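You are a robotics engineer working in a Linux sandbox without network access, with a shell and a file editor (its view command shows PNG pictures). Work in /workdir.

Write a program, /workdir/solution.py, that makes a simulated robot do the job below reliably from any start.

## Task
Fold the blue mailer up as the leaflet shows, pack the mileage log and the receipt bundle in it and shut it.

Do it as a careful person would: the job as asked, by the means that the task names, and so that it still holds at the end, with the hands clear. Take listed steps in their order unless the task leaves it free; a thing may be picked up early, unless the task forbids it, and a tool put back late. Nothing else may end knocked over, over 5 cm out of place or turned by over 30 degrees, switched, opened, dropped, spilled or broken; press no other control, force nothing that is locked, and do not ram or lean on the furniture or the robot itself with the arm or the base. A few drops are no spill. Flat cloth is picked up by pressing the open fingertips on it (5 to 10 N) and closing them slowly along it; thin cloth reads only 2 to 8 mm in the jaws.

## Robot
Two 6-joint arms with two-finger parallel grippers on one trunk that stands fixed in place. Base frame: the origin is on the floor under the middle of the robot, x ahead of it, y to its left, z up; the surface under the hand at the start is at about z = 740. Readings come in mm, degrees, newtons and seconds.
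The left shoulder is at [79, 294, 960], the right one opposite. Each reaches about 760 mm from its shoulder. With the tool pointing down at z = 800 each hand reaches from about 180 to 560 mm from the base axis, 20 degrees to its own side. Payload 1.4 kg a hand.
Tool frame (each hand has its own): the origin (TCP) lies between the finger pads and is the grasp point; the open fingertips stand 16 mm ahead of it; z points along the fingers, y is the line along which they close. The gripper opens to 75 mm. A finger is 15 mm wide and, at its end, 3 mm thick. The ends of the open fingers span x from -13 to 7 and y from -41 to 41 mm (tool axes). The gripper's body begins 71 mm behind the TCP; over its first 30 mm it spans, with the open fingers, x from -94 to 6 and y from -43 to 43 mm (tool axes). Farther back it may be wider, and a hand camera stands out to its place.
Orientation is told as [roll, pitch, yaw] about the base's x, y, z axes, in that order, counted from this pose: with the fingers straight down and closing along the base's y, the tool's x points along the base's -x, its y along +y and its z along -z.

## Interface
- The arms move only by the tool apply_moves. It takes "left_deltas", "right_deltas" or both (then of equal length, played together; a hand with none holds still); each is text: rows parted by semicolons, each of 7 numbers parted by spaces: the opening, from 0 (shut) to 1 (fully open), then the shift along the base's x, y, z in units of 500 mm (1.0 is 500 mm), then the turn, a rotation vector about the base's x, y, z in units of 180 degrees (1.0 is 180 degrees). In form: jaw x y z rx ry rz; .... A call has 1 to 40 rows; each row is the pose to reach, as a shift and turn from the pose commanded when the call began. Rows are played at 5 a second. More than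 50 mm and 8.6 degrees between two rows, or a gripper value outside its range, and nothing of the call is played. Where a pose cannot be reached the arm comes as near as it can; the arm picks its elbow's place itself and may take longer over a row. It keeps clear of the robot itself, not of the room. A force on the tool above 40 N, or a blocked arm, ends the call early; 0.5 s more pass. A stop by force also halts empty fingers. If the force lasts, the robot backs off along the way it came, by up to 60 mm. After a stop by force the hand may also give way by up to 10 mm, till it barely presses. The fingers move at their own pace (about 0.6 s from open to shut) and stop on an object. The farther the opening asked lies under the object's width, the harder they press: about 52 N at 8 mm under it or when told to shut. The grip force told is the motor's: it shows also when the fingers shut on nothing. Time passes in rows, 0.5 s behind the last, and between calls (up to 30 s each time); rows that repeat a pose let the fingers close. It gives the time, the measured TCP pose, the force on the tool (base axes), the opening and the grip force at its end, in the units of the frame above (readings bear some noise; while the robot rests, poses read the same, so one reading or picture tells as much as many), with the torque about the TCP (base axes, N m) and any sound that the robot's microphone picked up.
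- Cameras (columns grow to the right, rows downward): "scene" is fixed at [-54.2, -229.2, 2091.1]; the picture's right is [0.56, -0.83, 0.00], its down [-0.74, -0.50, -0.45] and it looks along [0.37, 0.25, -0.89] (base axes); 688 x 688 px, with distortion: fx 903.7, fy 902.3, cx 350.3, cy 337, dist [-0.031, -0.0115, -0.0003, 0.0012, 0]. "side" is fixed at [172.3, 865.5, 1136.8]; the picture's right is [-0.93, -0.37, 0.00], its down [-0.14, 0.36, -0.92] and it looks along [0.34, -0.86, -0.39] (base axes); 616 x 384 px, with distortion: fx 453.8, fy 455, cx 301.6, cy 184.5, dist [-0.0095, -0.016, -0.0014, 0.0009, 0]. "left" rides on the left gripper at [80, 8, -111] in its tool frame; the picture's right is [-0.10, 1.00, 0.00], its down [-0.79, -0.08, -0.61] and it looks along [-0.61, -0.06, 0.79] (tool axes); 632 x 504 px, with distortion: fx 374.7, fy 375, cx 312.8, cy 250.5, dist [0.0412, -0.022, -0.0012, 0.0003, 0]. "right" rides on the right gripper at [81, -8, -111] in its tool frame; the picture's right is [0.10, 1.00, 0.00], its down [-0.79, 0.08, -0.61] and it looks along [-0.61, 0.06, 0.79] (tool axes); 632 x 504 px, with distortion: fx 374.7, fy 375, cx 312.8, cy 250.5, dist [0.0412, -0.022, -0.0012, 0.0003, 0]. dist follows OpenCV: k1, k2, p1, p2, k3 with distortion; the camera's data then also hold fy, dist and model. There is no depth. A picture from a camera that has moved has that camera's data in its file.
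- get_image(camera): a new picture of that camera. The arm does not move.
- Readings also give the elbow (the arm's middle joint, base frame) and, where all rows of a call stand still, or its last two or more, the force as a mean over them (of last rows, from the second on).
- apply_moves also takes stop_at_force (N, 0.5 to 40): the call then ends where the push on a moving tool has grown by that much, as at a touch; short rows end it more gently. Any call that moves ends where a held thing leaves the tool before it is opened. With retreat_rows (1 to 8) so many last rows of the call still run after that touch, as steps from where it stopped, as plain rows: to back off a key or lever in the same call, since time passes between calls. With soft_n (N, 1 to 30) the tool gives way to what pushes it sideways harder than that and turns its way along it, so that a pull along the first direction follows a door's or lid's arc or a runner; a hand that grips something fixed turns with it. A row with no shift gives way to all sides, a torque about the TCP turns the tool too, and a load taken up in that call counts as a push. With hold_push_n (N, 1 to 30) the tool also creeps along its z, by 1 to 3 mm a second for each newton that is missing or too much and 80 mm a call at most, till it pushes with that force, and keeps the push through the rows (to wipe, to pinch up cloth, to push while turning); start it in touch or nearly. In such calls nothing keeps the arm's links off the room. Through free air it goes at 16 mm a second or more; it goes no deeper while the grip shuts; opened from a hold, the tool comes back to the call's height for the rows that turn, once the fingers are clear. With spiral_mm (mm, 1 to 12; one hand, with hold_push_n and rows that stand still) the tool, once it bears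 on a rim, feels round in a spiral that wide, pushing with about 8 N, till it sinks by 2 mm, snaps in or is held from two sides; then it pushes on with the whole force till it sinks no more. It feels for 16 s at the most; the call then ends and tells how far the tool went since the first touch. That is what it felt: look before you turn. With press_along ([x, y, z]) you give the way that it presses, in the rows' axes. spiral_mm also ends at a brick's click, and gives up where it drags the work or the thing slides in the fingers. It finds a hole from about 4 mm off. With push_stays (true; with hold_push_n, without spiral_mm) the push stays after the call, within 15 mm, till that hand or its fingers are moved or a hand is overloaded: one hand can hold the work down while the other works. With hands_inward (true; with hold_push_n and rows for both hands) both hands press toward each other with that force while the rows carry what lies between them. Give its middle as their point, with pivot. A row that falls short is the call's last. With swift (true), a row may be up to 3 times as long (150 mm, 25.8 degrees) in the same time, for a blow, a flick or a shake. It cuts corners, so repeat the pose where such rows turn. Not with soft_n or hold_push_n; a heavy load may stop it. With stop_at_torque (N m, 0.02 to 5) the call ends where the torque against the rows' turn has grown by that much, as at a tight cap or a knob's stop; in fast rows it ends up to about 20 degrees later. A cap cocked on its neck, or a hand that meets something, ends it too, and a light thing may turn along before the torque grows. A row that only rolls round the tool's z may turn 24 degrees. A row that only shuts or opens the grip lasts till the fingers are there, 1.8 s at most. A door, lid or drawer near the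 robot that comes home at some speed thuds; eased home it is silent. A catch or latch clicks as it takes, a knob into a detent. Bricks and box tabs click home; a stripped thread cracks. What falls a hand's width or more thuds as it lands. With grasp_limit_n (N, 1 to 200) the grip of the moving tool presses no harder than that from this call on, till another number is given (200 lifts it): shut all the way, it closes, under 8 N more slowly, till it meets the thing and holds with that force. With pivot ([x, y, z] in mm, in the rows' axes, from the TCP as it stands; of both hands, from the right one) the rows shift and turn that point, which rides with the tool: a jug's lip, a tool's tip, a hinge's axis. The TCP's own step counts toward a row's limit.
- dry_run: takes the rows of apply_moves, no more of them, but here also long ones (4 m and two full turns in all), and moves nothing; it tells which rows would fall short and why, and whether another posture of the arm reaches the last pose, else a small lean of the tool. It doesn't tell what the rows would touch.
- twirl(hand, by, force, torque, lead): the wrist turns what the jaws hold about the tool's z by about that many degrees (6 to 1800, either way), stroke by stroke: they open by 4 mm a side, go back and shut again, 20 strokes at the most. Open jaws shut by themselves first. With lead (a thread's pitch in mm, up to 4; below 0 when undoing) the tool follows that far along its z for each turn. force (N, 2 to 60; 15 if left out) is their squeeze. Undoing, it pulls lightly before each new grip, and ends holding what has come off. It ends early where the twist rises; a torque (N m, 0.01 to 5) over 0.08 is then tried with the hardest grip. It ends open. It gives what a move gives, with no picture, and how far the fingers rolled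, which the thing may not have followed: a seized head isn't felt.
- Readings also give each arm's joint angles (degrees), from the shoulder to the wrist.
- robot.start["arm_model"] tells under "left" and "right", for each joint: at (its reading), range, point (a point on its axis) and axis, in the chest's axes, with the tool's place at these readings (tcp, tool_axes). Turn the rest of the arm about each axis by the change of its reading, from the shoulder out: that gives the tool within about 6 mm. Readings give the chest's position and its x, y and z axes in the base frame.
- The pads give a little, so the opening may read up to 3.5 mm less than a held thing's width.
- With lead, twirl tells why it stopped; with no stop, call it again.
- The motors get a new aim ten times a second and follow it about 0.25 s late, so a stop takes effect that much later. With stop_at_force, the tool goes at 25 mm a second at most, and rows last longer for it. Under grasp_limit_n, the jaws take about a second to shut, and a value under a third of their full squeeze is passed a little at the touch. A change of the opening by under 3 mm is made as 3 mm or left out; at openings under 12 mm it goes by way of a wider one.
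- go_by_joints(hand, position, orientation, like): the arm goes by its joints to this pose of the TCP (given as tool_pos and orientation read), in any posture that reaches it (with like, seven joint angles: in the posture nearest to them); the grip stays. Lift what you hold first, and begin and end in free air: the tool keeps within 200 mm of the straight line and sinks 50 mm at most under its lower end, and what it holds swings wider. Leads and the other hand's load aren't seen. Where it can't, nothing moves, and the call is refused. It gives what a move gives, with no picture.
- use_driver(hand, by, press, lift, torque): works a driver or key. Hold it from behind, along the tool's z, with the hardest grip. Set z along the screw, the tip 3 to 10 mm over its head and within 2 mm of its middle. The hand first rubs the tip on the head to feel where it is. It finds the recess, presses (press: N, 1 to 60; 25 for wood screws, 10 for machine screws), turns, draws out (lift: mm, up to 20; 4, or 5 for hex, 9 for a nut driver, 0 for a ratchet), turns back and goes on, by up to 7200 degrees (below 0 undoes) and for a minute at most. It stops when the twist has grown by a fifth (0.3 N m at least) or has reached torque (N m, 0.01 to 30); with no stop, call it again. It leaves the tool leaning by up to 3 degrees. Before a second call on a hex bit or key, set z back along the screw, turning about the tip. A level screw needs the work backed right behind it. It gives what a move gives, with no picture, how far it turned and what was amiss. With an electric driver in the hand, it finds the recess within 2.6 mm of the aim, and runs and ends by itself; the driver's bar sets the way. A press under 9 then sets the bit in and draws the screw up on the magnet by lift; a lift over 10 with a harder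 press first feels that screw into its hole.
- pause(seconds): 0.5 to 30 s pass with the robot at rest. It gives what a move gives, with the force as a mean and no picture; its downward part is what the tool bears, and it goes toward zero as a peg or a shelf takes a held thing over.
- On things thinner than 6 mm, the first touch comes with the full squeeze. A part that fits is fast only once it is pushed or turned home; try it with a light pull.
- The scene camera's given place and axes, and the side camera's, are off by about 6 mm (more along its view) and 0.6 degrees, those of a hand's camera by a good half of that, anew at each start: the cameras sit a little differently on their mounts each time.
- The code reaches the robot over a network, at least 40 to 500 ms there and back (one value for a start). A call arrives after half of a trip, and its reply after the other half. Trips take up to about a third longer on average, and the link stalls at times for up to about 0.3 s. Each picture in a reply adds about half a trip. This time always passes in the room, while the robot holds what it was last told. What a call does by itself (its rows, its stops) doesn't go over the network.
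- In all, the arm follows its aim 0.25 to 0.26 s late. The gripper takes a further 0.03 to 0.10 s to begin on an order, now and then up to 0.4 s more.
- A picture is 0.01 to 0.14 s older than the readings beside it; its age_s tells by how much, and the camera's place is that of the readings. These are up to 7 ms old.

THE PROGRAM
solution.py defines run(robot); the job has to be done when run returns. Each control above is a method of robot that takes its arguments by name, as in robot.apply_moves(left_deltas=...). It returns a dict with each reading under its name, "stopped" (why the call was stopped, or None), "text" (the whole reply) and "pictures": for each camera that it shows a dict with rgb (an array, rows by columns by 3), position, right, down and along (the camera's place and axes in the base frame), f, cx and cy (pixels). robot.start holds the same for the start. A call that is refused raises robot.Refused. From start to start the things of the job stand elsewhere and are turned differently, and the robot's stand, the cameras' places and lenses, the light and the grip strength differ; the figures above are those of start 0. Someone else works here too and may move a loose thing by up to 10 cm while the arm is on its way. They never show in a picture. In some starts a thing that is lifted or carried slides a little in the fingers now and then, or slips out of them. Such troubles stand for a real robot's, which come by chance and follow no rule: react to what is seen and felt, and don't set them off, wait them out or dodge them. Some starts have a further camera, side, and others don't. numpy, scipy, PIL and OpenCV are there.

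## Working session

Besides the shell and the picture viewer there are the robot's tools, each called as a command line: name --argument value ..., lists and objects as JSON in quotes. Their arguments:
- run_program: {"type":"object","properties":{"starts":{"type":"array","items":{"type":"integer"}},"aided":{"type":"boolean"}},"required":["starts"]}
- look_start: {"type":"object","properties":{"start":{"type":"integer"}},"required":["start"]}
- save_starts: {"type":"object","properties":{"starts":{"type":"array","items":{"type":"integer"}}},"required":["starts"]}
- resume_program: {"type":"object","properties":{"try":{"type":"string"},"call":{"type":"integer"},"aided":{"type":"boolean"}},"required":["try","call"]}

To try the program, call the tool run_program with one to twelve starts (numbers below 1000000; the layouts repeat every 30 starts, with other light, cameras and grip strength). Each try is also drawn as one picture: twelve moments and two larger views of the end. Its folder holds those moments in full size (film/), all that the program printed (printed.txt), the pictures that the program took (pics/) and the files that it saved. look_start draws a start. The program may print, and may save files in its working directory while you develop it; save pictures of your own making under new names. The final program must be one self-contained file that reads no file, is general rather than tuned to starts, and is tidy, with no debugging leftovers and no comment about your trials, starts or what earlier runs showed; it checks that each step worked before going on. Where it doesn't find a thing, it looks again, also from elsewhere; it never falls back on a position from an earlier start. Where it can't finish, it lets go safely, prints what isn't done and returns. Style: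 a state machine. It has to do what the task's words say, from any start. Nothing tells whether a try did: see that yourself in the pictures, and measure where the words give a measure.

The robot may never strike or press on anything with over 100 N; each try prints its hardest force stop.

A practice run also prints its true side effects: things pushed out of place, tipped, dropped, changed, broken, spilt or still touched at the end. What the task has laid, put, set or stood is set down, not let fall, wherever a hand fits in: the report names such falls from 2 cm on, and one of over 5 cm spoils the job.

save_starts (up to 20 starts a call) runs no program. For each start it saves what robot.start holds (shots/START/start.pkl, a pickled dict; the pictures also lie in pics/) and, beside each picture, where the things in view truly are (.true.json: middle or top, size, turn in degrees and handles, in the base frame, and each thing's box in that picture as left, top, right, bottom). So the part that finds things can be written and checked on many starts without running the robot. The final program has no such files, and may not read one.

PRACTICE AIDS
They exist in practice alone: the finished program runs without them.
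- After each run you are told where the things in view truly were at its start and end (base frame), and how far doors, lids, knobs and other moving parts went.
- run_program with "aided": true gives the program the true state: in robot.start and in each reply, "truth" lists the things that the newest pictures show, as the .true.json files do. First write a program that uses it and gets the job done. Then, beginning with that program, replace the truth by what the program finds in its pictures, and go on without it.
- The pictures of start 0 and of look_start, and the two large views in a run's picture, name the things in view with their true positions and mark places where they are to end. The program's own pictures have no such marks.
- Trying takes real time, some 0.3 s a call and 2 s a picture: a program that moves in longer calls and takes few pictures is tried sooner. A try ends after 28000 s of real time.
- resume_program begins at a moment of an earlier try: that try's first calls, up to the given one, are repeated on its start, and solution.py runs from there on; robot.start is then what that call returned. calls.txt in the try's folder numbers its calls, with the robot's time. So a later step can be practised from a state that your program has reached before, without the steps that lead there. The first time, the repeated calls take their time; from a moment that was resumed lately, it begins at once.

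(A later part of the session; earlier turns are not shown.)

```bash
cd /workdir; cat src/d_rig.py
```

```text
# ---------------------------------------------------------------- the robot

FULL_WIDTH = 75.0
# pose: where the tool truly is to be; width: the opening in mm; loads: pairs of a force that it exerts and where.
Way = namedtuple('Way', 'pose width loads', defaults=(None, ()))
# What the motors are told.
Order = namedtuple('Order', 'pose width joints')


def rows_between(a, b, step, turn):
    count = max(1, math.ceil(max(np.max(np.divide(apart(a[hand].pose, b[hand].pose), [step, turn])) for hand in a) - 1e-6))
    return [{hand: Order(between(a[hand].pose, b[hand].pose, s), *(u + s * (v - u) for u, v in zip(a[hand][1:], b[hand][1:])))
             for hand in a} for s in np.arange(1, count + 1) / count]


def row_text(start, order):
    shift, turn = order.pose[:3, 3] - start.pose[:3, 3], rotvec(order.pose[:3, :3] @ start.pose[:3, :3].T)
    return ' '.join(f'{v:.6f}' for v in (np.clip(order.width / FULL_WIDTH, 0, 1), *shift / 500, *turn / 180))


def aim(place, z, x=None, y=None, at=TIP):
    """Tool pose with its point `at` on a place, pointing along z, its x or y as near as can be to the one given."""
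    z = unit(z)
    y = unit(np.cross(z, x if y is None else np.cross(y, z)))
    R = np.array([np.cross(y, z), y, z]).T
    return frame(R, np.asarray(place, float) - R @ at)


def lean(tilt, toward, camera):
    """A hand with the fingers down and its camera toward one heading, then tilted toward another."""
    upright = aim([0, 0, 0], -EZ, x=[cos(camera), sin(camera), 0])[:3, :3]
    return rot(tilt * np.array([-sin(toward), cos(toward), 0])) @ upright


def pad(finger, width):
    """The end of one finger's pad in the tool's frame."""
    return TIP + [0, finger * width / 2, 0]


def shifted(way, by):
    return way._replace(pose=frame(p=by) @ way.pose, loads=())


def raised(way, height):
    return shifted(way, height * EZ)


def drawn_back(way, length):
    return shifted(way, -length * way.pose[:3, 2])


def pressing(way, force):
    return way._replace(loads=[(np.asarray(force, float), TIP)])


def thrusting(way, force):
    return pressing(way, force * way.pose[:3, 2])


def grid(*ranges, step=20):
    axes = [np.linspace(a, b, 1 + math.ceil((b - a) / step)) for a, b in ranges]
    return np.stack(np.meshgrid(*axes), -1).reshape(-1, len(ranges))


TRUNK = np.vstack([grid((160, 160), (-440, 440), (790, 850)), grid((60, 160), (-440, 440), (850, 850))])


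@functools.cache
def hand_planes(width):
    return [np.unique(ConvexHull(hull).equations.round(4), axis=0) for hull in hand_hulls(width)]


@functools.cache
def hand_points(width):
    return np.vstack([a + (b - a) * s for hull in hand_hulls(width) for a in hull for b in hull
                      for s in (0, 0.25, 0.5)]).round()[::2]


@functools.cache
def finger_points(width):
    return np.vstack([np.linspace(a, b, 50) for hull in hand_hulls(width)[:2] for a, b in itertools.combinations(hull, 2)])


def hand_gap(pose, width, points):
    """How far a hand stays from a cloud of points."""
    local = put(inv(pose), points)
    local = local[np.abs(local - [0, 0, -90]).max(1) < 190]
    return min((local @ planes[:, :3].T + planes[:, 3]).max(1).min(initial=90) for planes in hand_planes(round(width)))


class Rig:
    """Moves the hands to true poses and keeps the belief up to date."""

    def __init__(self, robot):
        self.robot, self.reading = robot, robot.start
        chest = np.array(robot.start['chest position'], float).round()
        self.arms = {hand: Arm(robot.start['arm_model'][hand], chest) for hand in HANDS}
        self.belief = Belief(self.arms)
        self.holder = None  # the hand that grips the mailer
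        self.hold = None  # the method that gave it its hold
        self.held = None  # where the mailer is in that hand, unless it stands on the table
        self.load = None  # what the right hand has picked up to pack
        self.room = np.zeros((0, 3))  # points of what stands behind the work
        self.clicks, self.clicks_before, self.put_in = 0, {}, set()
        self.told = {hand: Order(self.read_pose(hand), FULL_WIDTH, self.joints(hand)) for hand in HANDS}
        self.goal = {hand: Way(self.tool(hand), FULL_WIDTH) for hand in HANDS}
        self.astray = set(HANDS)  # hands whose commanded pose is only roughly known

    def listen(self, reply):
        self.clicks += sum(line.count('click') for line in reply['text'].splitlines() if line.startswith('heard'))
        return reply

    def read_pose(self, hand):
        return frame(from_rpy(self.reading[hand + '_orientation']), self.reading[hand + '_tool_pos'])

    def joints(self, hand):
        return self.arms[hand].solve(self.read_pose(hand), np.array(self.reading[hand + '_joint angles'])[JOINTS])[0]

    def width(self, hand):
        return self.reading[hand + '_width']

    def tool(self, hand):
        return self.belief.tool(hand, self.joints(hand))

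    def order_for(self, hand, way, last):
        """What to command so that the soft arm comes to lie as the way asks."""
        q, error = self.belief.joints_for(hand, way.pose, last.joints)
        if error > 2 or self.arms[hand].spare(q) < 1:
            raise Trouble(f'the {hand} hand cannot reach {way.pose[:3, 3].round()}')
        q = q + sum(self.arms[hand].give(q, force, at) for force, at in way.loads)
        return Order(self.arms[hand].forward(q), last.width if way.width is None else way.width, q)

    def move(self, step=12, turn=5, hold=0, **paths):
        """Takes one hand or both through lists of ways, by at most `step` mm and `turn` degrees a row."""
        orders = [{hand: self.told[hand] for hand in paths}]
        for i in range(max(map(len, paths.values()))):
            orders.append({hand: self.order_for(hand, ways[min(i, len(ways) - 1)], orders[-1][hand])
                           for hand, ways in paths.items()})
        for hand, ways in paths.items():
            self.goal[hand] = ways[-1]._replace(width=orders[-1][hand].width)
        rows = [row for a, b in zip(orders, orders[1:]) for row in rows_between(a, b, step, turn)] + orders[-1:] * hold
        hitches = 0
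        while rows:
            played, why = self.play(rows[:40])
            rows = rows[played:]
            if why:
                hitches += 1
                trouble = self.trouble_with(why, paths, hitches)
                if trouble:
                    self.goal.update({hand: Way(self.tool(hand), self.told[hand].width) for hand in paths})
                    raise trouble
                for hand in set(HANDS) - set(paths):
                    if self.goal[hand].loads:
                        self.move(**{hand: [self.goal[hand]]})
                rows = rows_between({hand: self.told[hand] for hand in paths}, rows[0], 12, 5) + rows[1:]

    def trouble_with(self, why, moving, hitches):
        """Nothing is amiss if card slid out of fingers that only push it, or if the resting hand felt a jolt."""
        named = re.search(r'\((\w+) hand\)', why)
        hand, slipped = named and named[1], 'left the tool' in why
        if slipped and self.load and hand == 'right':
            self.load = None
            return Trouble('the load slipped out of the fingers')
        if slipped and hand == self.holder:
            self.carry_with(None)
            return Lost('the mailer slipped out of the fingers')
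        if hitches > 8 or not slipped and hand in (None, *moving):
            return Trouble(f'a move was cut short: {why}')

    def play(self, rows):
        """One call. Returns how many rows are done and why it stopped, if it did."""
        rest = {hand: self.measured(hand) for hand in HANDS}
        self.reading = self.listen(self.robot.apply_moves(**{
            hand + '_deltas': ';'.join(row_text(self.told[hand], row[hand]) for row in rows) for hand in rows[0]}))
        self.told.update(rows[-1])
        if self.held is not None:
            self.belief.put_root(self.tool(self.holder) @ self.held)
        why, done = self.reading['stopped'], len(rows)
        if why:
            # A stop sets the aim of both hands to where they are.
            row = re.search(r'row (\d+)', why)
            done = min(done, int(row[1]) if row else 1) - 1
            self.told.update({hand: self.measured(hand)._replace(width=rows[done][hand].width) if hand in rows[0]
                              else rest[hand] for hand in HANDS})
            self.astray = set(HANDS)
        elif 'out of reach' in self.reading['text']:
            self.astray |= set(rows[0])
            short = re.findall(r'short by ([\d.]+) mm and ([\d.]+) deg', self.reading['text'])
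            why = None if short and np.array(short, float).max() < 6 else 'out of reach'
        return done, why

    def measured(self, hand):
        return Order(self.read_pose(hand), self.told[hand].width, self.joints(hand))

    def reaches(self, hand, way, spare=3):
        q, error = self.belief.joints_for(hand, way.pose, self.told[hand].joints)
        return error < 0.5 and self.arms[hand].spare(q) > spare and hand_gap(self.arms[hand].forward(q), way.width or 0, TRUNK) > 25

    def arm_points(self, hand, q):
        """Points along the forearm and the wrist."""
        joints = self.arms[hand].chain(q + self.belief.x[Belief.OFFSETS[hand]])[1]
        return np.vstack([np.linspace(joints[2], joints[3], 7), joints[4:]])

    def arm_hulls(self, hand):
        joints = self.arms[hand].chain(self.joints(hand) + self.belief.x[Belief.OFFSETS[hand]])[1]
        ball = unit([v for v in itertools.product((-1, 0, 1), repeat=3) if any(v)])
        return [np.vstack([a + 45 * ball, b + 45 * ball]) for a, b in zip(joints, joints[1:])]

    def route_gap(self, hand, route, width, things):
        """The least room that hand and arm have on the way, leaving out where it begins and ends."""
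        other = OTHER[hand]
        beside = put(self.tool(other), hand_points(round(self.told[other].width)))
        other_arm, gaps = self.arm_points(other, self.told[other].joints), []
        for q in route:
            pose, arm = self.belief.tool(hand, q), self.arm_points(hand, q)
            gaps.append(min(hand_gap(pose, width, things), hand_gap(self.arms[hand].forward(q), width, TRUNK) - 16,
                            hand_gap(pose, width, beside) - 14, hand_gap(pose, width, other_arm) - 55,
                            put(pose, hand_points(round(width)))[:, 2].min() - TABLE,
                            cdist(arm, things).min() - 45, cdist(arm, beside).min() - 55, cdist(arm, other_arm).min() - 100))
        return np.min(np.array(gaps) - np.minimum(0, np.minimum(gaps[0], gaps[-1]) - 16))

    def card(self):
        return put(self.belief.mailer(), card_points(self.belief.angles()))

    def route(self, hand, way):
        """Ways through the air that take an empty hand there, round whatever is in between."""
        here = self.goal[hand]._replace(loads=())
        way = way._replace(width=here.width if way.width is None else way.width, loads=())
        things = np.vstack([self.card(), self.room])
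        outward = [0, SIDE[hand], 0.6]
        detours = [lambda w: w, lambda w: drawn_back(w, 70), lambda w: raised(w, 90),
                   lambda w: shifted(drawn_back(w, 40), np.multiply(outward, 100)), lambda w: raised(drawn_back(w, 70), 130)]
        pairs = sorted(itertools.product(range(len(detours)), repeat=2), key=sum)
        best = (-np.inf, None)
        for stops in ([[detours[a](here), detours[b](way)] for a, b in pairs]
                      + [[detours[a](here), self.parked(hand), detours[b](way)] for a, b in pairs]):
            route = [self.told[hand].joints]
            try:
                for stop in stops + [way]:
                    q = self.order_for(hand, stop, Order(None, 0, route[-1])).joints
                    route += list(np.linspace(route[-1], q, 1 + math.ceil(np.abs(q - route[-1]).max() / 5 - 0.01))[1:])
            except Trouble:
                continue
            gap = self.route_gap(hand, route, max(here.width, way.width), things)
            if gap > best[0]:
                best = (gap, route)
            if gap > 14:
                break
        return [Way(self.belief.tool(hand, q), way.width) for q in best[1][1:]] + [way] if best[0] > 0 else []

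    def go(self, hand, way):
        route = self.route(hand, way)
        if not route:
            raise Trouble(f'the {hand} hand finds no clear way to {way.pose[:3, 3].round()}')
        self.move(step=40, turn=8, **{hand: route})

    def go_any(self, hand, ways):
        """Goes to the first of the ways that can be reached."""
        for way in ways:
            if self.reaches(hand, way) and self.route(hand, way):
                return self.go(hand, way)
        raise Trouble(f'the {hand} hand finds no clear way to {ways[0].pose[:3, 3].round()}')

    def parked(self, hand):
        return Way(frame(lean(0, 0, 180 + SIDE[hand] * 30), [270, SIDE[hand] * 430, 950]))

    def park(self, *hands):
        for hand in hands:
            self.go(hand, self.parked(hand))
            if hand in self.astray:
                pose, _, q = self.told[hand]
                self.reading = self.robot.go_by_joints(hand=hand, position=pose[:3, 3].tolist(), orientation=to_rpy(pose),
                                                       like=np.insert(q, 2, 0).tolist())
                self.astray.discard(hand)

    def at(self, place, R, width=None, point=TIP):
        """A way given in the mailer's frame."""
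        return Way(self.belief.mailer() @ frame(R, np.asarray(place, float) - R @ point), width)

    def against(self, name, angle, spot, R, gap=0, angles=None):
        """The way in which shut fingers, turned as R in the mailer's frame, push a panel to an angle from outside.
        The spot is a point of the panel as it lies flat."""
        panel = unfolded({**self.belief.angles(), **(angles or {}), name: angle})[name]
        pose = frame(R, put(panel, [*spot, 0]) - R @ TIP)
        points = put(inv(panel) @ pose, finger_points(0))
        points = points[(panel_at(points) == NAMES.index(name)) & (points[:, 2] < 30)]
        first = points[points[:, 2].argmax()]
        pose = self.belief.mailer() @ frame(p=-panel[:3, 2] * (first[2] + gap)) @ pose
        lever = (first - PANELS[name].hinge) @ PANELS[name].out
        force = self.belief.mailer()[:3, :3] @ panel[:3, 2] * crease_moment(name, angle) / lever
        return Way(pose, 0, [] if gap else [(force, TIP)])

    def carry(self, *poses, **pace):
        """Takes the held mailer through poses."""
        self.move(**pace, **{self.holder: [Way(pose @ inv(self.held)) for pose in poses]})

    def look(self, camera, guesses=(), reach=25):
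        self.belief, seen = self.belief.after(self.picture(camera), reach, guesses)
        if seen.fails():
            raise Lost(f'the {camera} camera does not show the mailer where it should be')
        if self.held is not None:
            self.carry_with(self.holder)
        return seen

    def measure(self, camera, name, *angles):
        """Looks how far a crease is folded, with some angles in mind."""
        self.look(camera, [(name, angle) for angle in angles])

    def wait(self, seconds):
        self.reading = self.listen(self.robot.pause(seconds=seconds))

    def grip(self, hand, width):
        self.move(hold=3, **{hand: [self.goal[hand]._replace(width=width)]})

    def relax(self, hand):
        self.move(hold=1, **{hand: [self.goal[hand]._replace(loads=())]})

    def carry_with(self, hand, panel=None):
        self.belief.hang_from(panel or self.belief.root)
        self.holder, self.held = hand, inv(self.tool(hand)) @ self.belief.root_pose() if hand else None

    def picture(self, camera):
        picture = Picture(camera, self.listen(self.robot.get_image(camera=camera))['pictures'][camera])
        if camera in HANDS:
            picture.mount = inv(self.read_pose(camera)) @ picture.pose
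            picture.joints, picture.width = self.joints(camera), self.width(camera)
        back = inv(self.belief.camera(picture))
        for hand in HANDS:
            hulls = hand_hulls(self.width(hand))[:3 if hand == camera else None]
            picture.hide([put(back @ self.tool(hand), hull) for hull in hulls], 15 if camera in HANDS else 7)
        picture.hide([put(back, TRUNK)], 21 if camera in HANDS else 3)
        if camera == 'scene':
            picture.hide([put(back, hull) for hand in HANDS for hull in self.arm_hulls(hand)], 3)
        return picture
```

```bash
cd /workdir; sed -n 1,400p src/e_steps.py
```

```text
# ---------------------------------------------------------------- finding and holding the mailer

SURVEY = {'left': [(330, 140, 1080), (300, 320, 1060), (330, -20, 1060)],
          'right': [(300, -240, 1000), (440, -240, 1000), (370, -120, 1000), (370, -370, 1000), (270, -80, 1000)]}
# Where the mailer is put for each part of the work, so that both arms reach it and it is clear of the tray.
HANDOVER = frame(rot(EZ * 55) @ rot(EY * 5), [345, 115, 950])
ALOFT = frame(rot(EZ * 86) @ rot(EY * -5) @ rot(EX * 62), [395, 25, 1155])
EAR_PLACE = {'left': flat(372, 238, 10), 'right': flat(363, 254, -21)}
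ROLL_PLACE = {'left': flat(370, 238, 4), 'right': flat(365, 150, 0)}
STRIP_OFFER = {'left': flat(360, 110, 12, TABLE + 90) @ about(-48 * EY, EX * 20),
               'right': flat(360, 190, -8, TABLE + 60) @ about(80 * EY, EX * -20)}
PACKING_PLACE = flat(343, 134, -3)
SHUTTING_PLACE = flat(395, 138, 9)
# The right hand on the front wall as that lies flat, and the hands at the sides of the lid as that lies flat.
FRONT_GRIP = aim([-WALL_X - 16, -48, CARD / 2], [cos(30), sin(30), 0], x=-EY)
FROM_SIDE = {'left': aim([0, 0, 0], [-sin(38), -cos(38), 0], x=EX)[:3, :3],
             'right': aim([0, 0, 0], [-sin(22), cos(22), 0], x=-EX)[:3, :3]}


def folded(name, angle):
    return unfolded({name: angle})[name]


class Holding(Rig):
    def viewpoints(self, hand):
        """The scene camera, and then a hand's camera from one place after another."""
        yield 'scene'
        for place in SURVEY[hand]:
            way = Way(frame(lean(0, 0, 180), place), FULL_WIDTH)
            if self.reaches(hand, way) and self.route(hand, way):
                self.go(hand, way)
                yield hand

    def find_mailer(self):
        for camera in self.viewpoints('left'):
            picture, belief = self.picture(camera), self.belief.copy()
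            pose = flat(350, 100, 0)
            for reach in (400, 60):
                pose = find_outline(picture, belief.camera(picture), belief.angles(), pose[:3, 3], reach)
            belief.lay_mailer(8, 3, pose)
            belief, seen = belief.after(picture, 8 if camera == 'scene' else 25)
            if seen.met > max(25, 0.55 * seen.due):
                self.belief = belief
                return
        raise Trouble('the mailer is nowhere to be seen')

    def calibrate(self):
        """Learns where hands and cameras truly are, from views of the flat blank."""
        behind = grid((-40, 560), (0, 280))
        leaflet = max(self.card()[:, 0].max() + 10, 480)
        self.room = np.c_[leaflet + 0.65 * behind[:, 1], behind + [0, TABLE]]
        base = self.belief.mailer()
        over = flat(np.clip(base[0, 3], 300, 360), base[1, 3], heading(base[:3, 0]) / 2)
        for hand, s in SIDE.items():
            for place, z, x in (((10, s * 20, 170), (0, -s * 0.15, -1), (-0.3, s, 0)),
                                ((30, s * 70, 110), (0.1, -s * 0.1, -1), (-1, s * 0.3, 0)),
                                ((-10, s * 30, 90), (0, -s * 0.5, -1), (0, s, 0))):
                self.go_any(hand, [Way(over @ aim(np.add(place, [0, s * 60 * k, 0]), np.add(z, [0.4 * k, -s * k, 0]), x=x))
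                                   for k in (0, 0.2, 0.4, 0.6, 0.8, 1)])
                picture = self.picture(hand)
                self.belief.see_fingertips(picture)
                self.belief.fit(picture, 45)
            self.park(hand)
        if self.belief.fit(self.picture('scene'), 4).share() < 0.75:
            raise Lost('the blank has been moved')

    def tip_on_mailer(self, hand, point=TIP):
        return put(inv(self.belief.mailer()) @ self.tool(hand), point)

    def lid(self):
        return self.belief.mailer() @ unfolded(self.belief.angles())['lid']

    def held_at(self, place, front=90):
        """The way of the hand that carries the mailer, with the base at a place."""
        return Way(place @ unfolded({'front wall': front})[self.belief.root] @ inv(self.held))

    def press_down(self):
        """The hand that has put the mailer on the table keeps it there."""
        way = self.goal[self.holder]
        if self.holder == 'left':
            self.grip('left', 16)
            self.grip('left', 0)
        self.move(hold=1, **{self.holder: [pressing(way, -8 * EZ)]})
        self.belief.expect('front wall', 89, 1.5)
        self.belief.lay_mailer(4, 2)
        self.held = None

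    def shift(self, place, panel='base'):
        self.relax(self.holder)
        self.carry_with(self.holder, panel)
        self.move(**{self.holder: [self.held_at(pose) for pose in
                                   (frame(p=8 * EZ) @ self.belief.mailer(), frame(p=8 * EZ) @ place, place)]})

    def let_go(self, hand, width=30):
        self.relax(hand)
        self.grip(hand, max(width, self.told[hand].width))
        if self.holder == hand:
            self.carry_with(None)
            self.belief.lay_mailer(3, 2)
        self.move(step=12, **{hand: [drawn_back(self.goal[hand], 70)]})

    def take_by_slot(self):
        """Puts the left fingertips into a tab's slot and spreads them."""
        def clear(R):
            return hand_gap(self.at([0, SLOT_Y, -5], R).pose, 0, TRUNK) > 25

        def tap(y):
            way = self.at([-1, y, CARD + 1.3], R, 0)
            self.move(step=6, hold=1, left=[raised(way, 7), way, pressing(way, -5 * EZ)])
            return self.tip_on_mailer('left')[2]

        R = next(filter(clear, (lean(tilt, 0, 180) for tilt in range(10, 40))), lean(40, 0, 180))
        self.go('left', self.at([0, SLOT_Y, 28], R, 0))
        self.belief.lay_mailer(2, 1)
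        self.look('scene')
        self.look('left')
        level = tap(68)
        for off in (0, 1, -1, 2, -2, 3, -3, 4, -4, 5, -5):
            if tap(SLOT_Y + 1 + off) < level - 1.6:
                self.move(hold=1, left=[pressing(self.goal['left'], -14 * EZ)])
                self.grip('left', 12)
                if self.width('left') > 4:
                    raise Trouble('the fingertips slid out of the slot')
                return self.carry_with('left')
        raise Trouble('the fingertips do not find the slot')

    def lift_blank(self):
        """Draws the blank out from under the trunk with its far end raised, clear of the leaflet."""
        start, near = self.belief.mailer(), self.card()[:, 0].min()
        out = max(0, 188 - near)
        tilt = 9 + out / 9

        def tipped(angle, ahead, height):
            return frame(p=[ahead, 0, height]) @ about([near, 0, TABLE], -angle * EY) @ start

        self.carry(tipped(0, 0, 6), tipped(tilt / 2, out / 4, 16), tipped(tilt, out, 20), step=8)
        self.carry(tipped(tilt, out, 60), tipped(5, 205 - near, 150), HANDOVER, step=15, turn=4)

    def pinch_base(self):
        R = aim([0, 0, 0], EX, x=-EY)[:3, :3]
        self.belief.loosen(Belief.PLACE, [2, 2, 2, 2, 2, 1])
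        self.look('left')
        self.go('right', self.at([-125, 0, CARD / 2], R, 50))
        self.move(right=[self.at([-50, 0, CARD / 2], R, 24), self.at([-26, 0, CARD / 2], R, 24)], step=8, hold=1)
        self.grip('right', 0)
        self.carry_with('right')

    def leave_slot(self):
        """The fingertips are wedged in the slot: rocking pries them out."""
        way = self.goal['left']
        for angle in (16, 24, 32, 40):
            self.move(step=6, hold=1, left=[raised(way._replace(pose=way.pose @ about(TIP, EX * angle)), angle / 2.4)])
            if self.width('left') > 5:
                return self.move(left=[drawn_back(self.goal['left'], 30)])
        raise Trouble('the fingertips stay in the slot')

    def pinch_lid(self):
        """The left fingers reach across the wing onto the lid."""
        grip = frame(FROM_SIDE['left'], [138, 50, CARD / 2] - FROM_SIDE['left'] @ TIP)
        self.go('left', drawn_back(Way(self.lid() @ grip, 36), 95))
        self.look('scene')
        self.look('left')
        self.move(step=10, hold=1, left=[Way(self.lid() @ grip)])
        self.grip('left', 0)
        self.carry_with('left', 'lid')

    def pinch_front(self):
        """The right fingers reach down the front wall of the finished tray."""
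        R = lean(15, -90, -90)
        self.go('right', self.at([-56, -62, 85], R, 36))
        self.look('scene')
        self.look('right')
        self.move(step=10, hold=1, right=[self.at([-55, -52, 50], R), self.at([-53, -45, 24], R), self.at([-WALL_X, -42, 11], R, 20)])
        self.grip('right', 0)
        self.carry_with('right', 'base')

    def astride(self, hand, height, width, tilt=27):
        """The fingers astride a side wall."""
        return self.at([-16 - 0.6 * (27 - tilt) + 0.3 * max(0, 25 - height), SIDE[hand] * EAR_Y, height], lean(tilt, 180, 180), width)

    # The holds that the steps ask for.

    def hold_base(self):
        """The right hand holds the base in the air, from the front."""
        if self.belief.angle('back wall') < 25:
            self.take_by_slot()
            self.lift_blank()
            self.pinch_base()
            self.leave_slot()
        else:
            self.pinch_lid()
            self.carry_with('left', 'base')
            self.carry(frame(p=40 * EZ) @ self.belief.mailer(), HANDOVER, step=15, turn=4)
            self.pinch_base()
            self.let_go('left')

    def hold_front_wall(self):
        """The right hand holds the loose front wall upright, with the base on the table."""
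        def way(width):
            return Way(self.belief.mailer() @ folded('front wall', self.belief.angle('front wall')) @ FRONT_GRIP, width)

        if not self.holder:
            self.go('right', drawn_back(way(40), 75))
            self.measure('right', 'front wall', 50, 65, 80)
            self.move(step=10, hold=1, right=[way(30)])
            self.grip('right', 0)
            self.carry_with('right', 'front wall')
            self.shift(EAR_PLACE['left'], 'front wall')
        else:
            self.move(step=15, turn=4, right=[self.held_at(frame(p=height * EZ) @ EAR_PLACE['left'], front)
                                              for height, front in ((130, 56), (55, 56), (10, 78), (0, 90))])
        self.press_down()
        self.look('scene')

    def hold_left_wall(self):
        """The left hand holds the finished left wall, with the base on the table."""
        self.go('left', self.astride('left', 85, 34, 19))
        self.look('left')
        self.move(hold=1, left=[self.astride('left', 70, 34, 19), self.astride('left', 25, 34, 19)])
        self.grip('left', 0)
        if self.width('left') < 4:
            raise Trouble('the fingers do not have the left wall')
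        relieved = self.holder
        self.carry_with('left', 'base')
        if relieved:
            self.let_go('right', 24)
            self.park('right')
        self.shift(EAR_PLACE['right'])
        self.press_down()
        self.look('scene')

    def stand_at(self, place):
        self.park(*(hand for hand in HANDS if hand != self.holder))
        if np.any(np.greater(apart(self.belief.mailer(), place), (16, 7))):
            if not self.holder:
                self.pinch_front()
            self.shift(place)
        if self.holder:
            self.let_go(self.holder)
            self.park(*HANDS)
        self.look('scene')

    def stand_to_pack(self):
        self.stand_at(PACKING_PLACE)

    def stand_to_shut(self):
        self.stand_at(SHUTTING_PLACE)

    def hold_lid(self):
        self.stand_to_pack()
        self.pinch_lid()
        self.move(left=[pressing(self.goal['left'], -3 * EZ)])

    def hold_front(self):
        self.stand_to_pack()
        self.pinch_front()
        self.move(hold=1, right=[pressing(self.goal['right'], -8 * EZ)])

    # Getting clear after a trouble.

    def withdraw(self, hand):
        """Takes a hand out of whatever it is at, and parks it."""
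        if hand == 'right' and self.load:
            self.put_back()
        with contextlib.suppress(Trouble):
            if hand_gap(self.tool(hand), self.width(hand), self.card()) < 20 or hand == self.holder:
                self.let_go(hand, 20)
        self.park(hand)

    def put_back(self):
        item, picked = self.load
        self.move(step=20, right=[raised(self.goal['right'], max(0, picked.pose[2, 3] + 100 - self.goal['right'].pose[2, 3])),
                                  raised(picked, 100)])
        self.move(step=8, hold=1, right=[picked])
        self.grip('right', item.breadth + 14)
        self.load = None
        self.move(right=[raised(self.goal['right'], 70)])

    def lay_down(self):
        """Brings the carried mailer as near to the table as the hand can take it."""
        hand, front = self.holder, self.belief.angle('front wall')
        self.carry_with(hand, 'base')
        here = self.belief.mailer()
        if here[2, 3] > TABLE + 12:
            place = flat(330, 130, 55 if front < 25 else 0)
            ways = [self.held_at(frame(p=height * EZ) @ place) for height in range(200 if front < 25 else 60, -1, -10)]
            self.move(step=15, turn=4, **{hand: [self.goal[hand]] + list(itertools.takewhile(
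                lambda way: self.reaches(hand, way) and put(way.pose, hand_points(0))[:, 2].min() > TABLE - 1, ways))})
        if hand == 'left' and self.told['left'].width > self.width('left') + 5:
            self.leave_slot()


# ---------------------------------------------------------------- folding the walls

SETTING_TIME = 5  # seconds for which a crease is held, so that it keeps its fold
# How a hand leans at an ear at three fold angles; where it pushes, up the wall and out; how far it folds the ear.
EAR_PUSHES = {
    ('left', 'back'): ({-36: (52, 125, 230), 60: (56, 139, 205), 155: (64, 143, 195)}, (28, 33), 151),
    ('left', 'front'): ({0: (47, 103, 120), 60: (43, 107, 124), 155: (49, 85, 83)}, (-26, 31), 148),
    ('right', 'back'): ({-36: (67, -86, 1), 60: (46, -105, -53), 155: (44, -129, -85)}, (27, 32), 153),
    ('right', 'front'): ({0: (33, -70, -84), 60: (42, -87, -94), 155: (40, -89, -84)}, (-27, 32), 148)}


def front_wall_pose(angle):
    """Where the front wall is held while the base is turned up against it by this angle."""
    s = angle / 135
    return frame(rot(EZ * (44 + 22 * s)) @ rot(EY * (30 - 8 * s)) @ rot(EX * (33 + 16 * s)), [425, 40, 975])


class Folding(Holding):
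    """A crease springs back by two fifths, so each is folded well past its place. The steps return whether they worked."""

    def present(self, pose):
        self.park('left')
        self.carry(pose, step=15, turn=4)
        self.belief.loosen(Belief.PLACE, [3, 3, 3, 2, 2, 2])

    def round_back_crease(self, place, angle, gap=0):
        """One fingertip folds the back wall while the other comes to lie under the base, till the jaws squeeze both."""
        along, inward = fold_axes('back wall', angle)
        slope = np.interp(angle, [0, 110], [47, 12])
        upper = [WALL_X, 20, CARD / 2] + 44 * along - (CARD / 2 + gap) * inward
        width = (upper[2] + np.interp(angle, [0, 90, 125, 138], [25, 14, 10, 0])) / cos(slope)
        push = place[:3, :3] @ inward * np.interp(angle, [0, 15, 130, 145], [0, 6, 6, 3]) * (gap == 0)
        pose = place @ aim(upper, [-cos(slope), 0, sin(slope)], x=-EY, at=pad(1, width))
        return (Way(pose, width, [(push, pad(1, width))]),
                self.goal['right']._replace(loads=[(-push, put(self.held, upper))]))

    def turn_back_wall(self, place, angles, gap=0):
        """Returns the place to aim at next, which makes up for how far the arms gave way."""
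        left, right = zip(*[self.round_back_crease(place, angle, gap) for angle in angles])
        self.move(left=left, right=right, step=12, turn=6, hold=1)
        lag = put(self.belief.mailer() @ inv(place) @ left[-1].pose, TIP) - put(self.tool('left'), TIP)
        return frame(p=0.7 * lag) @ place

    def fold_back_wall(self):
        self.present(ALOFT)
        self.look('scene')
        self.go('left', drawn_back(self.round_back_crease(self.belief.mailer(), 0, 14)[0], 45))
        self.look('left')
        place = start = self.belief.mailer()
        self.turn_back_wall(place, (0,), 14)
        for angles in ((0, 15, 30), (45, 60), (75, 90), (105, 115), (130,), (138,), (148,)):
            place = self.turn_back_wall(place, angles)
            self.belief.expect('back wall', 0.6 * angles[-1], 8)
        for _ in range(2):
            lever = WALL_X - self.tip_on_mailer('left', pad(1, self.width('left')))[0]
            self.grip('left', 2 + lever * 0.5)
        self.wait(SETTING_TIME)
        self.turn_back_wall(place, (140, 125), 1)
        self.turn_back_wall(start, (110, 95, 85), 8)
        self.belief.expect('back wall', 87, 6)
        for hand in HANDS:
            self.belief.expect(hand + ' back ear', -28, 8)
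        self.move(left=[drawn_back(self.goal['left'], 70)])
        self.present(front_wall_pose(0))
        self.measure('scene', 'back wall', 75, 60, 45, 25, 5)
        return self.belief.angle('back wall') > 65

    def strip_way(self, hand, outer, place=None, y=133, width=0, slant=20):
        """A hand that pinches the side strip from its end."""
        s, place = SIDE[hand], self.belief.mailer() if place is None else place
        grip = aim([-16, s * y, CARD / 2], [sin(slant), -s * cos(slant), 0], x=-EX)
        return Way(place @ folded(hand + ' outer wall', outer) @ grip, width)

    def turn_front_wall(self, angles, strip):
        self.move(step=12, turn=5, right=[Way(front_wall_pose(a) @ inv(self.held)) for a in angles],
                  left=[Way(front_wall_pose(a) @ inv(folded('front wall', a)) @ strip) for a in angles])
        self.belief.expect('front wall', angles[-1], 5)

    def fold_front_wall(self):
        """The left hand takes the blank by its strip, the right one moves to the front wall, and they fold it between them."""
        self.present(front_wall_pose(0))
        self.look('scene')
        self.go('left', self.strip_way('left', 0, y=230, width=50, slant=0))
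        self.look('left')
        self.move(step=10, hold=1, left=[self.strip_way('left', 0, y=y, width=width, slant=0) for y, width in ((185, 50), (135, 26))])
        self.grip('left', 0)
        self.hold = None
        self.carry_with('left')
        self.grip('right', 16)
        self.move(step=8, hold=1, right=[Way(self.belief.mailer() @ folded('front wall', self.belief.angle('front wall')) @ FRONT_GRIP)])
        self.grip('right', 0)
        self.carry_with('right', 'front wall')
        strip = inv(self.belief.mailer()) @ self.goal['left'].pose
        self.turn_front_wall((10, 30, 50, 70, 90, 106), strip)
        self.wait(SETTING_TIME)
        self.turn_front_wall((80, 56), strip)
        self.belief.expect('back wall', 78, 6)
        self.grip('left', 30)
        self.move(step=15, left=[drawn_back(self.goal['left'], 90)])
        self.park('left')
        self.belief.loosen(Belief.PLACE, [3, 3, 3, 2, 2, 2])
        self.measure('scene', 'front wall', 45, 30, 10)
        return self.belief.angle('front wall') > 35

    def ear_way(self, hand, wall, angle, gap=0):
        leans, (up, out), _ = EAR_PUSHES[hand, wall]
```

```bash
cd /workdir; sed -n 400,800p src/e_steps.py
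```

```text
        leans, (up, out), _ = EAR_PUSHES[hand, wall]
        spot = [up + math.copysign(WALL_X, up), SIDE[hand] * (EAR_Y + out)]
        return self.against(f'{hand} {wall} ear', angle, spot, lean(*blend(leans, angle)), gap)

    def fold_ear(self, hand, wall):
        name = f'{hand} {wall} ear'
        self.go(hand, drawn_back(self.ear_way(hand, wall, self.belief.angle(name), 10), 35))
        self.look(hand)
        start = self.belief.angle(name)
        self.move(step=8, **{hand: [self.ear_way(hand, wall, start, 10)]
                             + [self.ear_way(hand, wall, a) for a in np.linspace(start, EAR_PUSHES[hand, wall][2], 11)]})
        self.wait(SETTING_TIME)
        self.move(step=8, **{hand: [self.ear_way(hand, wall, 120), raised(self.ear_way(hand, wall, 85), 5),
                                    raised(self.ear_way(hand, wall, 85), 50)]})
        self.belief.expect(name, 92, 5)
        self.look(hand, [(name, 70), (name, 45), (name, start), ('back wall', self.belief.angle('back wall') - 8)])

    def fold_ears(self, hand):
        def loose():
            return [wall for wall in ('back', 'front') if self.belief.angle(f'{hand} {wall} ear') < 72]

        for wall in loose():
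            self.fold_ear(hand, wall)
        self.park(hand)
        return not loose()

    def raise_strip(self, hand):
        """The other hand lifts the mailer to offer the strip, which is pinched and stood up as it is put back."""
        other, name, place = OTHER[hand], hand + ' outer wall', ROLL_PLACE[hand]
        self.relax(other)
        self.carry_with(other, 'front wall' if hand == 'left' else 'base')
        start = self.belief.mailer()
        self.move(hold=1, **{other: [self.held_at(frame(p=15 * EZ) @ start, 80), self.held_at(frame(p=70 * EZ) @ start, 58),
                                     self.held_at(STRIP_OFFER[hand], 45)]})
        if hand == 'left':
            self.belief.expect('front wall', 50, 8)
        self.belief.loosen(Belief.PLACE, [4, 4, 4, 2, 2, 2])
        self.look('scene')
        outer = self.belief.angle(name)
        self.go(hand, self.strip_way(hand, outer, y=225, width=50))
        self.look(hand)
        here = self.belief.mailer()
        self.move(step=10, hold=1, **{hand: [self.strip_way(hand, outer, y=190, width=50), self.strip_way(hand, outer, width=24)]})
        self.grip(hand, 0)
        stages = [(between(here, place, 0.3), 55, 25), (frame(p=30 * EZ) @ place, 70, 55), (place, 78, 75), (place, 90, 88)]
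        self.move(step=10, **{other: [self.held_at(pose, front) for pose, front, _ in stages],
                              hand: [self.strip_way(hand, angle, pose) for pose, _, angle in stages]})
        self.belief.expect(name, 40, 6)
        self.grip(hand, 30)
        self.move(step=15, **{hand: [drawn_back(self.goal[hand], 80)]})
        self.press_down()
        self.measure(hand, name, 20, 0)
        return self.belief.angle(name) > 22

    def right_back_wall(self):
        """Pushes the lid's left wing forward, so that the back wall stays nearly upright."""
        def way(angle, gap=0):
            return self.against('left lid wing', 0, [155, 98], lean(38, 101, 192), gap, {'back wall': angle})

        start = self.belief.angle('back wall')
        self.go('left', drawn_back(way(start, 12), 45))
        self.move(step=10, hold=1, left=[way(start, 12)] + [way(a) for a in np.linspace(start, 100, 4)])
        self.move(step=15, left=[drawn_back(self.goal['left'], 60)])
        self.belief.expect('back wall', 89, 4)
        self.measure('left', 'back wall', 78)
        return self.belief.angle('back wall') > 81

    def roll_way(self, hand, outer, curl, width=None):
        """One fingertip curls the inner wall over while the other keeps the outer wall up."""
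        s, top = SIDE[hand], min(92, max(curl / 2, curl - 12))
        poses = unfolded({hand + ' outer wall': outer, hand + ' wall top': top, hand + ' inner wall': curl - top})
        inner, wall = poses[hand + ' inner wall'], poses[hand + ' outer wall']
        upper = put(inner, [-16, s * (INNER_Y + 34), 0])
        lower = put(wall, [-16, s * (OUTER_Y + np.interp(curl, [110, 180], [42, 22])), 0])
        across = lower - upper
        slope = min(45, max(0, math.degrees(math.atan2(-across[2], s * across[1]))))
        width = norm(across) if width is None else width
        way = self.at(upper, lean(slope, s * 90, 180) @ rot(EY * -27), width, pad(-s, width))
        push = np.interp(curl, [0, 25, 90, 150], [1.2, 3.5, 3.5, 2]) * (inner[:3, 2] * [0, curl < 90, 1])
        return pressing(way, self.belief.mailer()[:3, :3] @ push)

    def expect_strip(self, hand, angles, spread):
        for name, angle in zip(('outer wall', 'wall top', 'inner wall'), angles):
            self.belief.expect(f'{hand} {name}', angle, spread)

    def roll_strip(self, hand):
        def approach(off):
            outer, top, inner = (self.belief.angle(f'{hand} {name}') for name in ('outer wall', 'wall top', 'inner wall'))
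            way = self.roll_way(hand, outer, top + inner, 30 if top + inner < 25 else None)
            off = np.multiply(off, [1, SIDE[hand], 1]) + [0, 0, np.interp(top + inner, [25, 75], [0, 22])]
            return shifted(way, self.belief.mailer()[:3, :3] @ off), way, top + inner

        self.go(hand, approach([0, 35, 25])[0])
        if approach([0, 0, 0])[2] > 25:
            self.look(hand)
        near, start, curled = approach([0, 20, -10])
        stages = [(65, 10, 30), (88, 25, 45)] + [(90, curl) for curl in (50, 75, 90, 105)]
        self.move(step=8, turn=4, hold=1, **{hand: [near, start] + [self.roll_way(hand, *stage) for stage in stages if stage[1] > curled]
                                             + [self.roll_way(hand, 90, max(115, curled))]})
        self.expect_strip(hand, (48, 52, 52), 8)
        self.wait(SETTING_TIME)
        self.move(step=8, turn=4, **{hand: [self.roll_way(hand, 90, curl) for curl in (135, 150)] + [self.astride(hand, 34, 24)]})

    def seat_tab(self, hand):
        """The jaws stroke down the wall, closer each time, till the tab drops into its slot."""
        for width in (10.6, 10, 9.4, 10.3, 9.7, 9, 11.2, 10.6, 10, 9.4, 8.6):
            self.move(**{hand: [self.goal[hand]._replace(width=15, loads=()), self.astride(hand, 36, 15)]})
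            self.move(hold=2, **{hand: [self.astride(hand, 36, width)]})
            self.move(step=3, hold=1, **{hand: [thrusting(self.astride(hand, height, width), 8) for height in (33, 14)]})
            if self.clicks > self.clicks_before[hand]:
                break

    def press_wall_top(self, hand):
        s = SIDE[hand]
        self.grip(hand, 16)
        top = self.at([-24, s * 78, 58], lean(17, 180, 180 + s * 28), 0)
        self.move(**{hand: [self.astride(hand, 45, 26), self.astride(hand, 74, 26), raised(top, 16)]}, hold=2)
        self.move(step=6, hold=2, **{hand: [top, thrusting(top, 16)]})
        self.move(**{hand: [top, raised(top, 16)]})

    def lock_wall(self, hand):
        """Rolls the strip over the ears, till its tab clicks into the slot."""
        clicks = self.clicks_before.setdefault(hand, self.clicks)
        if self.clicks == clicks:
            self.roll_strip(hand)
            self.seat_tab(hand)
            self.press_wall_top(hand)
        if self.clicks > clicks:
            self.expect_strip(hand, (90, 93, 87), 1)
            for name in (hand + ' front ear', hand + ' back ear', 'back wall'):
                self.belief.expect(name, 90, 1.5)
        return self.clicks > clicks


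# ---------------------------------------------------------------- packing

ABOVE = np.array([-14.0, 0, 66])


class Packing(Folding):
    def in_mailer(self, level, end, off=(0, 0, 0)):
        """Where an item is let go: leaning to the front, so that the fingers stay clear of the lid."""
        return self.belief.mailer() @ frame(rot(EY * -12) @ rot(EZ * 90 * end), np.add([8, 0, CARD + level + 9], off))

    def plan_grip(self, pose, level):
        """A grip (the tool in the item's frame) with which the right hand reaches both the item and the mailer."""
        for cant, tilt, camera in itertools.product((0, 5, -5, 10, -10), (15, 5, 25, -5, 35), (0, 180)):
            grip = frame(rot(EX * cant) @ lean(tilt, camera, camera), [0, 0, 3 + abs(cant) / 3]) @ frame(p=-TIP)
            end = 1 if camera else -1
            poses = [frame(p=h * EZ) @ pose for h in (0, 70)] + [self.in_mailer(level, end), self.in_mailer(0, end, ABOVE)]
            if all(self.reaches('right', Way(pose @ grip, 70), 8) for pose in poses):
                return grip, end
        raise Trouble('the right hand cannot reach the item')

    def see_item(self, camera, item, middle, reach, top=TABLE + TRAY + THICK, least=None):
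        picture = self.picture(camera)
        pose, fit = find_item(picture, self.belief.camera(picture), item, middle, reach, top)
        return pose if fit > (least or item.least) else None

    def locate(self, item):
        for camera in self.viewpoints('right'):
            pose = self.see_item(camera, item, (430, -200), 320)
            if pose is not None:
                return pose

    def pick(self, item, pose, level):
        """Returns the grip and which way round the item is to go in."""
        for _ in range(5):
            if pose is None:
                raise Trouble(f'the {item.name} is nowhere to be seen')
            grip, end = self.plan_grip(pose, level)
            self.go('right', raised(Way(pose @ grip, FULL_WIDTH), 60))
            aimed, pose = pose, self.see_item('right', item, pose[:2, 3], 110)
            if pose is None:
                pose = self.locate(item)
                continue
            if pose[:3, 0] @ aimed[:3, 0] < 0:
                pose = pose @ flat(0, 0, 180, 0)
            if max(apart(pose, aimed)) < 15:
                break
        else:
            raise Trouble(f'the {item.name} is not where it was seen')
        way = Way(pose @ grip)
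        self.move(step=8, hold=1, right=[raised(way, 35), way])
        self.grip('right', item.breadth - 5)
        if self.reading['right_gripper_force'] < 8 or abs(self.width('right') - item.breadth) > 6:
            self.grip('right', FULL_WIDTH)
            self.move(right=[raised(way, 70)])
            raise Trouble(f'the fingers do not have the {item.name}')
        self.load = item, way
        self.move(step=12, right=[raised(way, 70)])
        return grip, end

    def lies_inside(self, item, level):
        top = TABLE + CARD + level + THICK
        return self.see_item('right', item, self.belief.mailer()[:2, 3], 30, top, item.least_packed) is not None

    def pack(self, item, level):
        pose = self.locate(item)
        if item.name in self.put_in and (pose is None or apart(pose, self.belief.mailer())[0] < 45):
            return True
        grip, end = self.pick(item, pose, level)
        above = Way(self.in_mailer(0, end, ABOVE) @ grip)
        self.move(step=25, right=[Way(self.in_mailer(0, end, ABOVE - 200 * EY) @ grip)])
        self.look('scene')
        self.move(step=25, hold=1, right=[above])
        self.look('right')
        self.move(step=6, hold=1, right=[Way(self.in_mailer(level, end) @ grip)])
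        self.load = None
        self.put_in.add(item.name)
        self.grip('right', item.breadth + 5)
        self.move(step=8, hold=1, right=[above])
        packed = self.lies_inside(item, level)
        self.park('right')
        return packed


# ---------------------------------------------------------------- the lid

# How the hands are turned in the lid's frame, and for each flap the point of its crease about which they work.
FROM_TOP = aim([0, 0, 0], [-cos(35), sin(35), 0], x=-EY)[:3, :3]
SHUTTING = aim([0, 0, 0], [-cos(25), -sin(25), 0], x=EY)[:3, :3]
LID_FOLDS = {'tuck flap': (FROM_TOP, np.array([TUCK_X, -12, CARD / 2]), 40),
             **{hand + ' lid wing': (FROM_SIDE[hand], np.array([145, s * WING_Y, CARD / 2]), 33) for hand, s in SIDE.items()}}


class Shutting(Packing):
    def round_crease(self, name, angle, behind):
        """One fingertip on a flap of the lid at a fold angle, the other so far behind the lid."""
        R, spot, lever = LID_FOLDS[name]
        along, inward = fold_axes(name, angle)
        tip = spot + lever * along - CARD / 2 * inward
        width = max(tip[2] + behind, 6)
        return Way(self.lid() @ frame(R, tip - R @ pad(np.sign(R[2, 1]), width)), width)

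    def fingertip(self, hand, name):
        """The pushing finger's tip from a flap's crease: along the flat flap and off it."""
        R, spot, _ = LID_FOLDS[name]
        tip = put(inv(self.lid()) @ self.tool(hand), pad(np.sign(R[2, 1]), self.width(hand))) - spot
        return np.array([tip @ PANELS[name].out, tip[2]])

    def push_flap(self, hand, name, angle, behind, force):
        """The force lags the aim: ahead of the flap it would make the fingertip slide toward the crease."""
        way = self.round_crease(name, angle, behind)
        finger = pad(np.sign(LID_FOLDS[name][0][2, 1]), way.width)
        push = self.lid()[:3, :3] @ (force * fold_axes(name, angle - 15)[1] * [1, 1, behind > 0])
        bracing = self.goal[self.holder]
        reaction = (push * [-1, -1, 0], put(inv(bracing.pose) @ way.pose, finger))
        self.move(step=12, hold=1, **{hand: [way._replace(loads=[(push, finger)])],
                                      self.holder: [bracing._replace(loads=[*bracing.loads[:1], reaction])]})

    def push_round(self, hand, name, most):
        """Pushes a flap round, step by step as it follows. Returns the force that this takes."""
        self.go(hand, drawn_back(self.round_crease(name, -25, 0), 50))
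        self.look(hand)
        self.push_flap(hand, name, -25, 0, 0)
        angle, lever, extra = 0, LID_FOLDS[name][2], 0
        for _ in range(16):
            target = min(angle + 22, most + 12)
            force = crease_moment(name, 90) / np.clip(lever, 26, 45) + extra
            self.push_flap(hand, name, target, 14, force)
            angle, lever = heading(self.fingertip(hand, name)), norm(self.fingertip(hand, name))
            extra = np.clip(extra + (target - angle) / 22, -1.5, 2)
            self.belief.expect(name, 0.6 * angle, 8)
            if angle > most:
                return force
        raise Trouble(f'the {name} does not fold')

    def fold_wing(self, hand):
        """A wing has to stay square to the lid: it is squeezed toward the lid and springs back."""
        name = hand + ' lid wing'
        force = self.push_round(hand, name, 120)
        self.push_flap(hand, name, 138, 6, force)
        self.push_flap(hand, name, 150, 0, force)
        self.grip(hand, CARD - 0.47 * self.fingertip(hand, name)[0])
        self.wait(SETTING_TIME)
        self.push_flap(hand, name, 130, 5, force / 2)
        self.push_flap(hand, name, 85, 10, 0)
        self.move(step=10, **{hand: [drawn_back(self.goal[hand], 50)]})
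        self.belief.expect(name, 91, 5)
        self.measure(hand, name, 72, 50, 10)
        return self.belief.angle(name) > 78

    def fold_tuck(self):
        """The tuck flap is folded no farther than need be: its spring is what keeps the lid shut."""
        self.push_round('right', 'tuck flap', 82)
        self.wait(SETTING_TIME)
        self.push_flap('right', 'tuck flap', 45, 14, 0)
        self.move(step=10, right=[drawn_back(self.goal['right'], 50)])
        self.belief.expect('tuck flap', 58, 8)
        self.measure('right', 'tuck flap', 35, 10)
        return self.belief.angle('tuck flap') > 32

    def astride_tuck(self, lid, tuck, slant=20, behind=0, gap=0, extra=0):
        """With the lid this far shut: one fingertip on the tuck flap, the other on or behind the lid."""
        along, inward = fold_axes('tuck flap', tuck)
        tip = [TUCK_X, 20, CARD / 2] + 34 * along - (CARD / 2 + gap) * inward
        R, width = rot(EY * slant) @ SHUTTING, tip[2] / cos(slant) + behind
        pose = self.belief.mailer() @ unfolded({'back wall': 90, 'lid': lid})['lid']
        push = pose[:3, :3] @ (blend({0: (-3.5, 0, 0.3), 35: (-3.5, 0, 2), 60: (-2.8, 0, 2)}, lid) + extra * EZ)
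        return Way(pose @ frame(R, tip - R @ pad(-1, width)), width, [] if gap else [(push, TIP)])

    def felt_lid(self):
        """How far lid and tuck flap are folded, by the fingertips that lie on them."""
        rear, front = (self.tip_on_mailer('left', pad(finger, self.width('left'))) for finger in (1, -1))
        out = rear - [WALL_X, 0, CARD / 2 + WALL_H]
        lid = heading([out[2], -out[0]]) + math.degrees(CARD / 2 / norm(out[::2]))
        out = put(inv(unfolded({'back wall': 90, 'lid': lid})['lid']), front) - [TUCK_X, 0, CARD / 2]
        return lid, heading(out[::2]) + math.degrees(CARD / 2 / norm(out[::2]))

    def on_lid(self, lid, tilt, width, force):
        """The rear fingertip on the lid."""
        R = rot(EY * (lid - tilt)) @ SHUTTING
        pose = unfolded({'back wall': 90, 'lid': lid})['lid'] @ frame(R, [LID_X + 60, 20, 0] - R @ pad(1, width))
        return pressing(Way(self.belief.mailer() @ pose, width), -force * EZ)

    def watch_lid(self, lid, tuck):
        """Returns the angles as seen. The belief is left with those that they would spring back to."""
        self.belief.lay_mailer(4, 2)
        self.belief.expect('lid', lid, 4)
        self.belief.expect('tuck flap', tuck, 6)
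        self.belief.fit(self.picture('right'), 25)
        lid, tuck = self.belief.angle('lid'), self.belief.angle('tuck flap')
        self.belief.expect('lid', 0.6 * lid, 10)
        self.belief.expect('tuck flap', 75, 8)
        return lid, tuck

    def view_lid(self):
        """How far the lid is shut, as seen from the side, past the shut fingers."""
        self.go('right', self.at([-68, -190, 154], lean(40, -66, -66), 0))
        picture = self.picture('right')
        self.belief.lay_mailer(4, 2)
        self.belief.fit(picture, 25)
        lid = find_lid(picture, inv(self.belief.camera(picture)) @ self.belief.mailer(), self.belief.angles())
        self.belief.expect('lid', lid, 3)
        return lid

    def enter_tuck(self):
        """Turns the lid down with the tuck flap held just so far in that it passes the front wall."""
        self.go('right', self.at([-65, -175, 70], lean(30, -105, -105), 60))
        self.look('right')
        self.go('left', drawn_back(self.astride_tuck(self.belief.angle('lid'), self.belief.angle('tuck flap'), 8, 14), 35))
        self.look('left')
        lid, tuck = self.belief.angle('lid'), self.belief.angle('tuck flap')
        target, fold, extra = min(lid + 10, 40), 122, 0
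        self.move(step=8, hold=1, left=[self.astride_tuck(lid, tuck, 8, 14, 4), self.astride_tuck(min(lid + 3, 45), 85, 16, 10),
                                       self.astride_tuck(target - 2, 105, 20, 5), self.astride_tuck(target, fold)])
        for _ in range(14):
            lid, tuck = self.watch_lid(*self.felt_lid())
            if lid > 64:
                return
            fold += 0.6 * (np.clip(tuck, 115, 123) - tuck)
            extra = np.clip(extra + (target - lid + 2) / 20, -1, 2)
            if lid < 38 or tuck > 110:
                target = min(target + 9, lid + 14, 66)
            self.move(step=6, turn=4, hold=1, left=[self.astride_tuck(target, fold, extra=extra)])
        raise Trouble('the lid does not come down')

    def press_lid(self):
        self.move(step=6, turn=4, hold=1, left=[self.on_lid(68, 30, 42, 4), self.on_lid(70, 8, 56, 4)])
        self.move(step=5, turn=4, hold=2, left=[self.on_lid(80, 3, 56, 6), self.on_lid(90, 0, 56, 10)])
        self.wait(2 * SETTING_TIME)
        way = self.on_lid(90, 0, 56, 0)
        self.move(step=2, left=[way, raised(way, 16)])
        self.move(left=[raised(way, 60)])
        for name in ('lid', 'tuck flap'):
            self.belief.expect(name, 90, 3)

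    def shut_lid(self):
        """A lid that stays more than two thirds shut has its tuck flap inside, and needs only pressing."""
        if self.belief.angle('lid') < 8 or self.view_lid() < 62:
            self.enter_tuck()
        else:
            self.go('left', raised(self.on_lid(68, 30, 42, 0), 30))
        self.press_lid()
        self.park('left')
        shut = self.view_lid() > 85
        self.park('right')
        return shut
```

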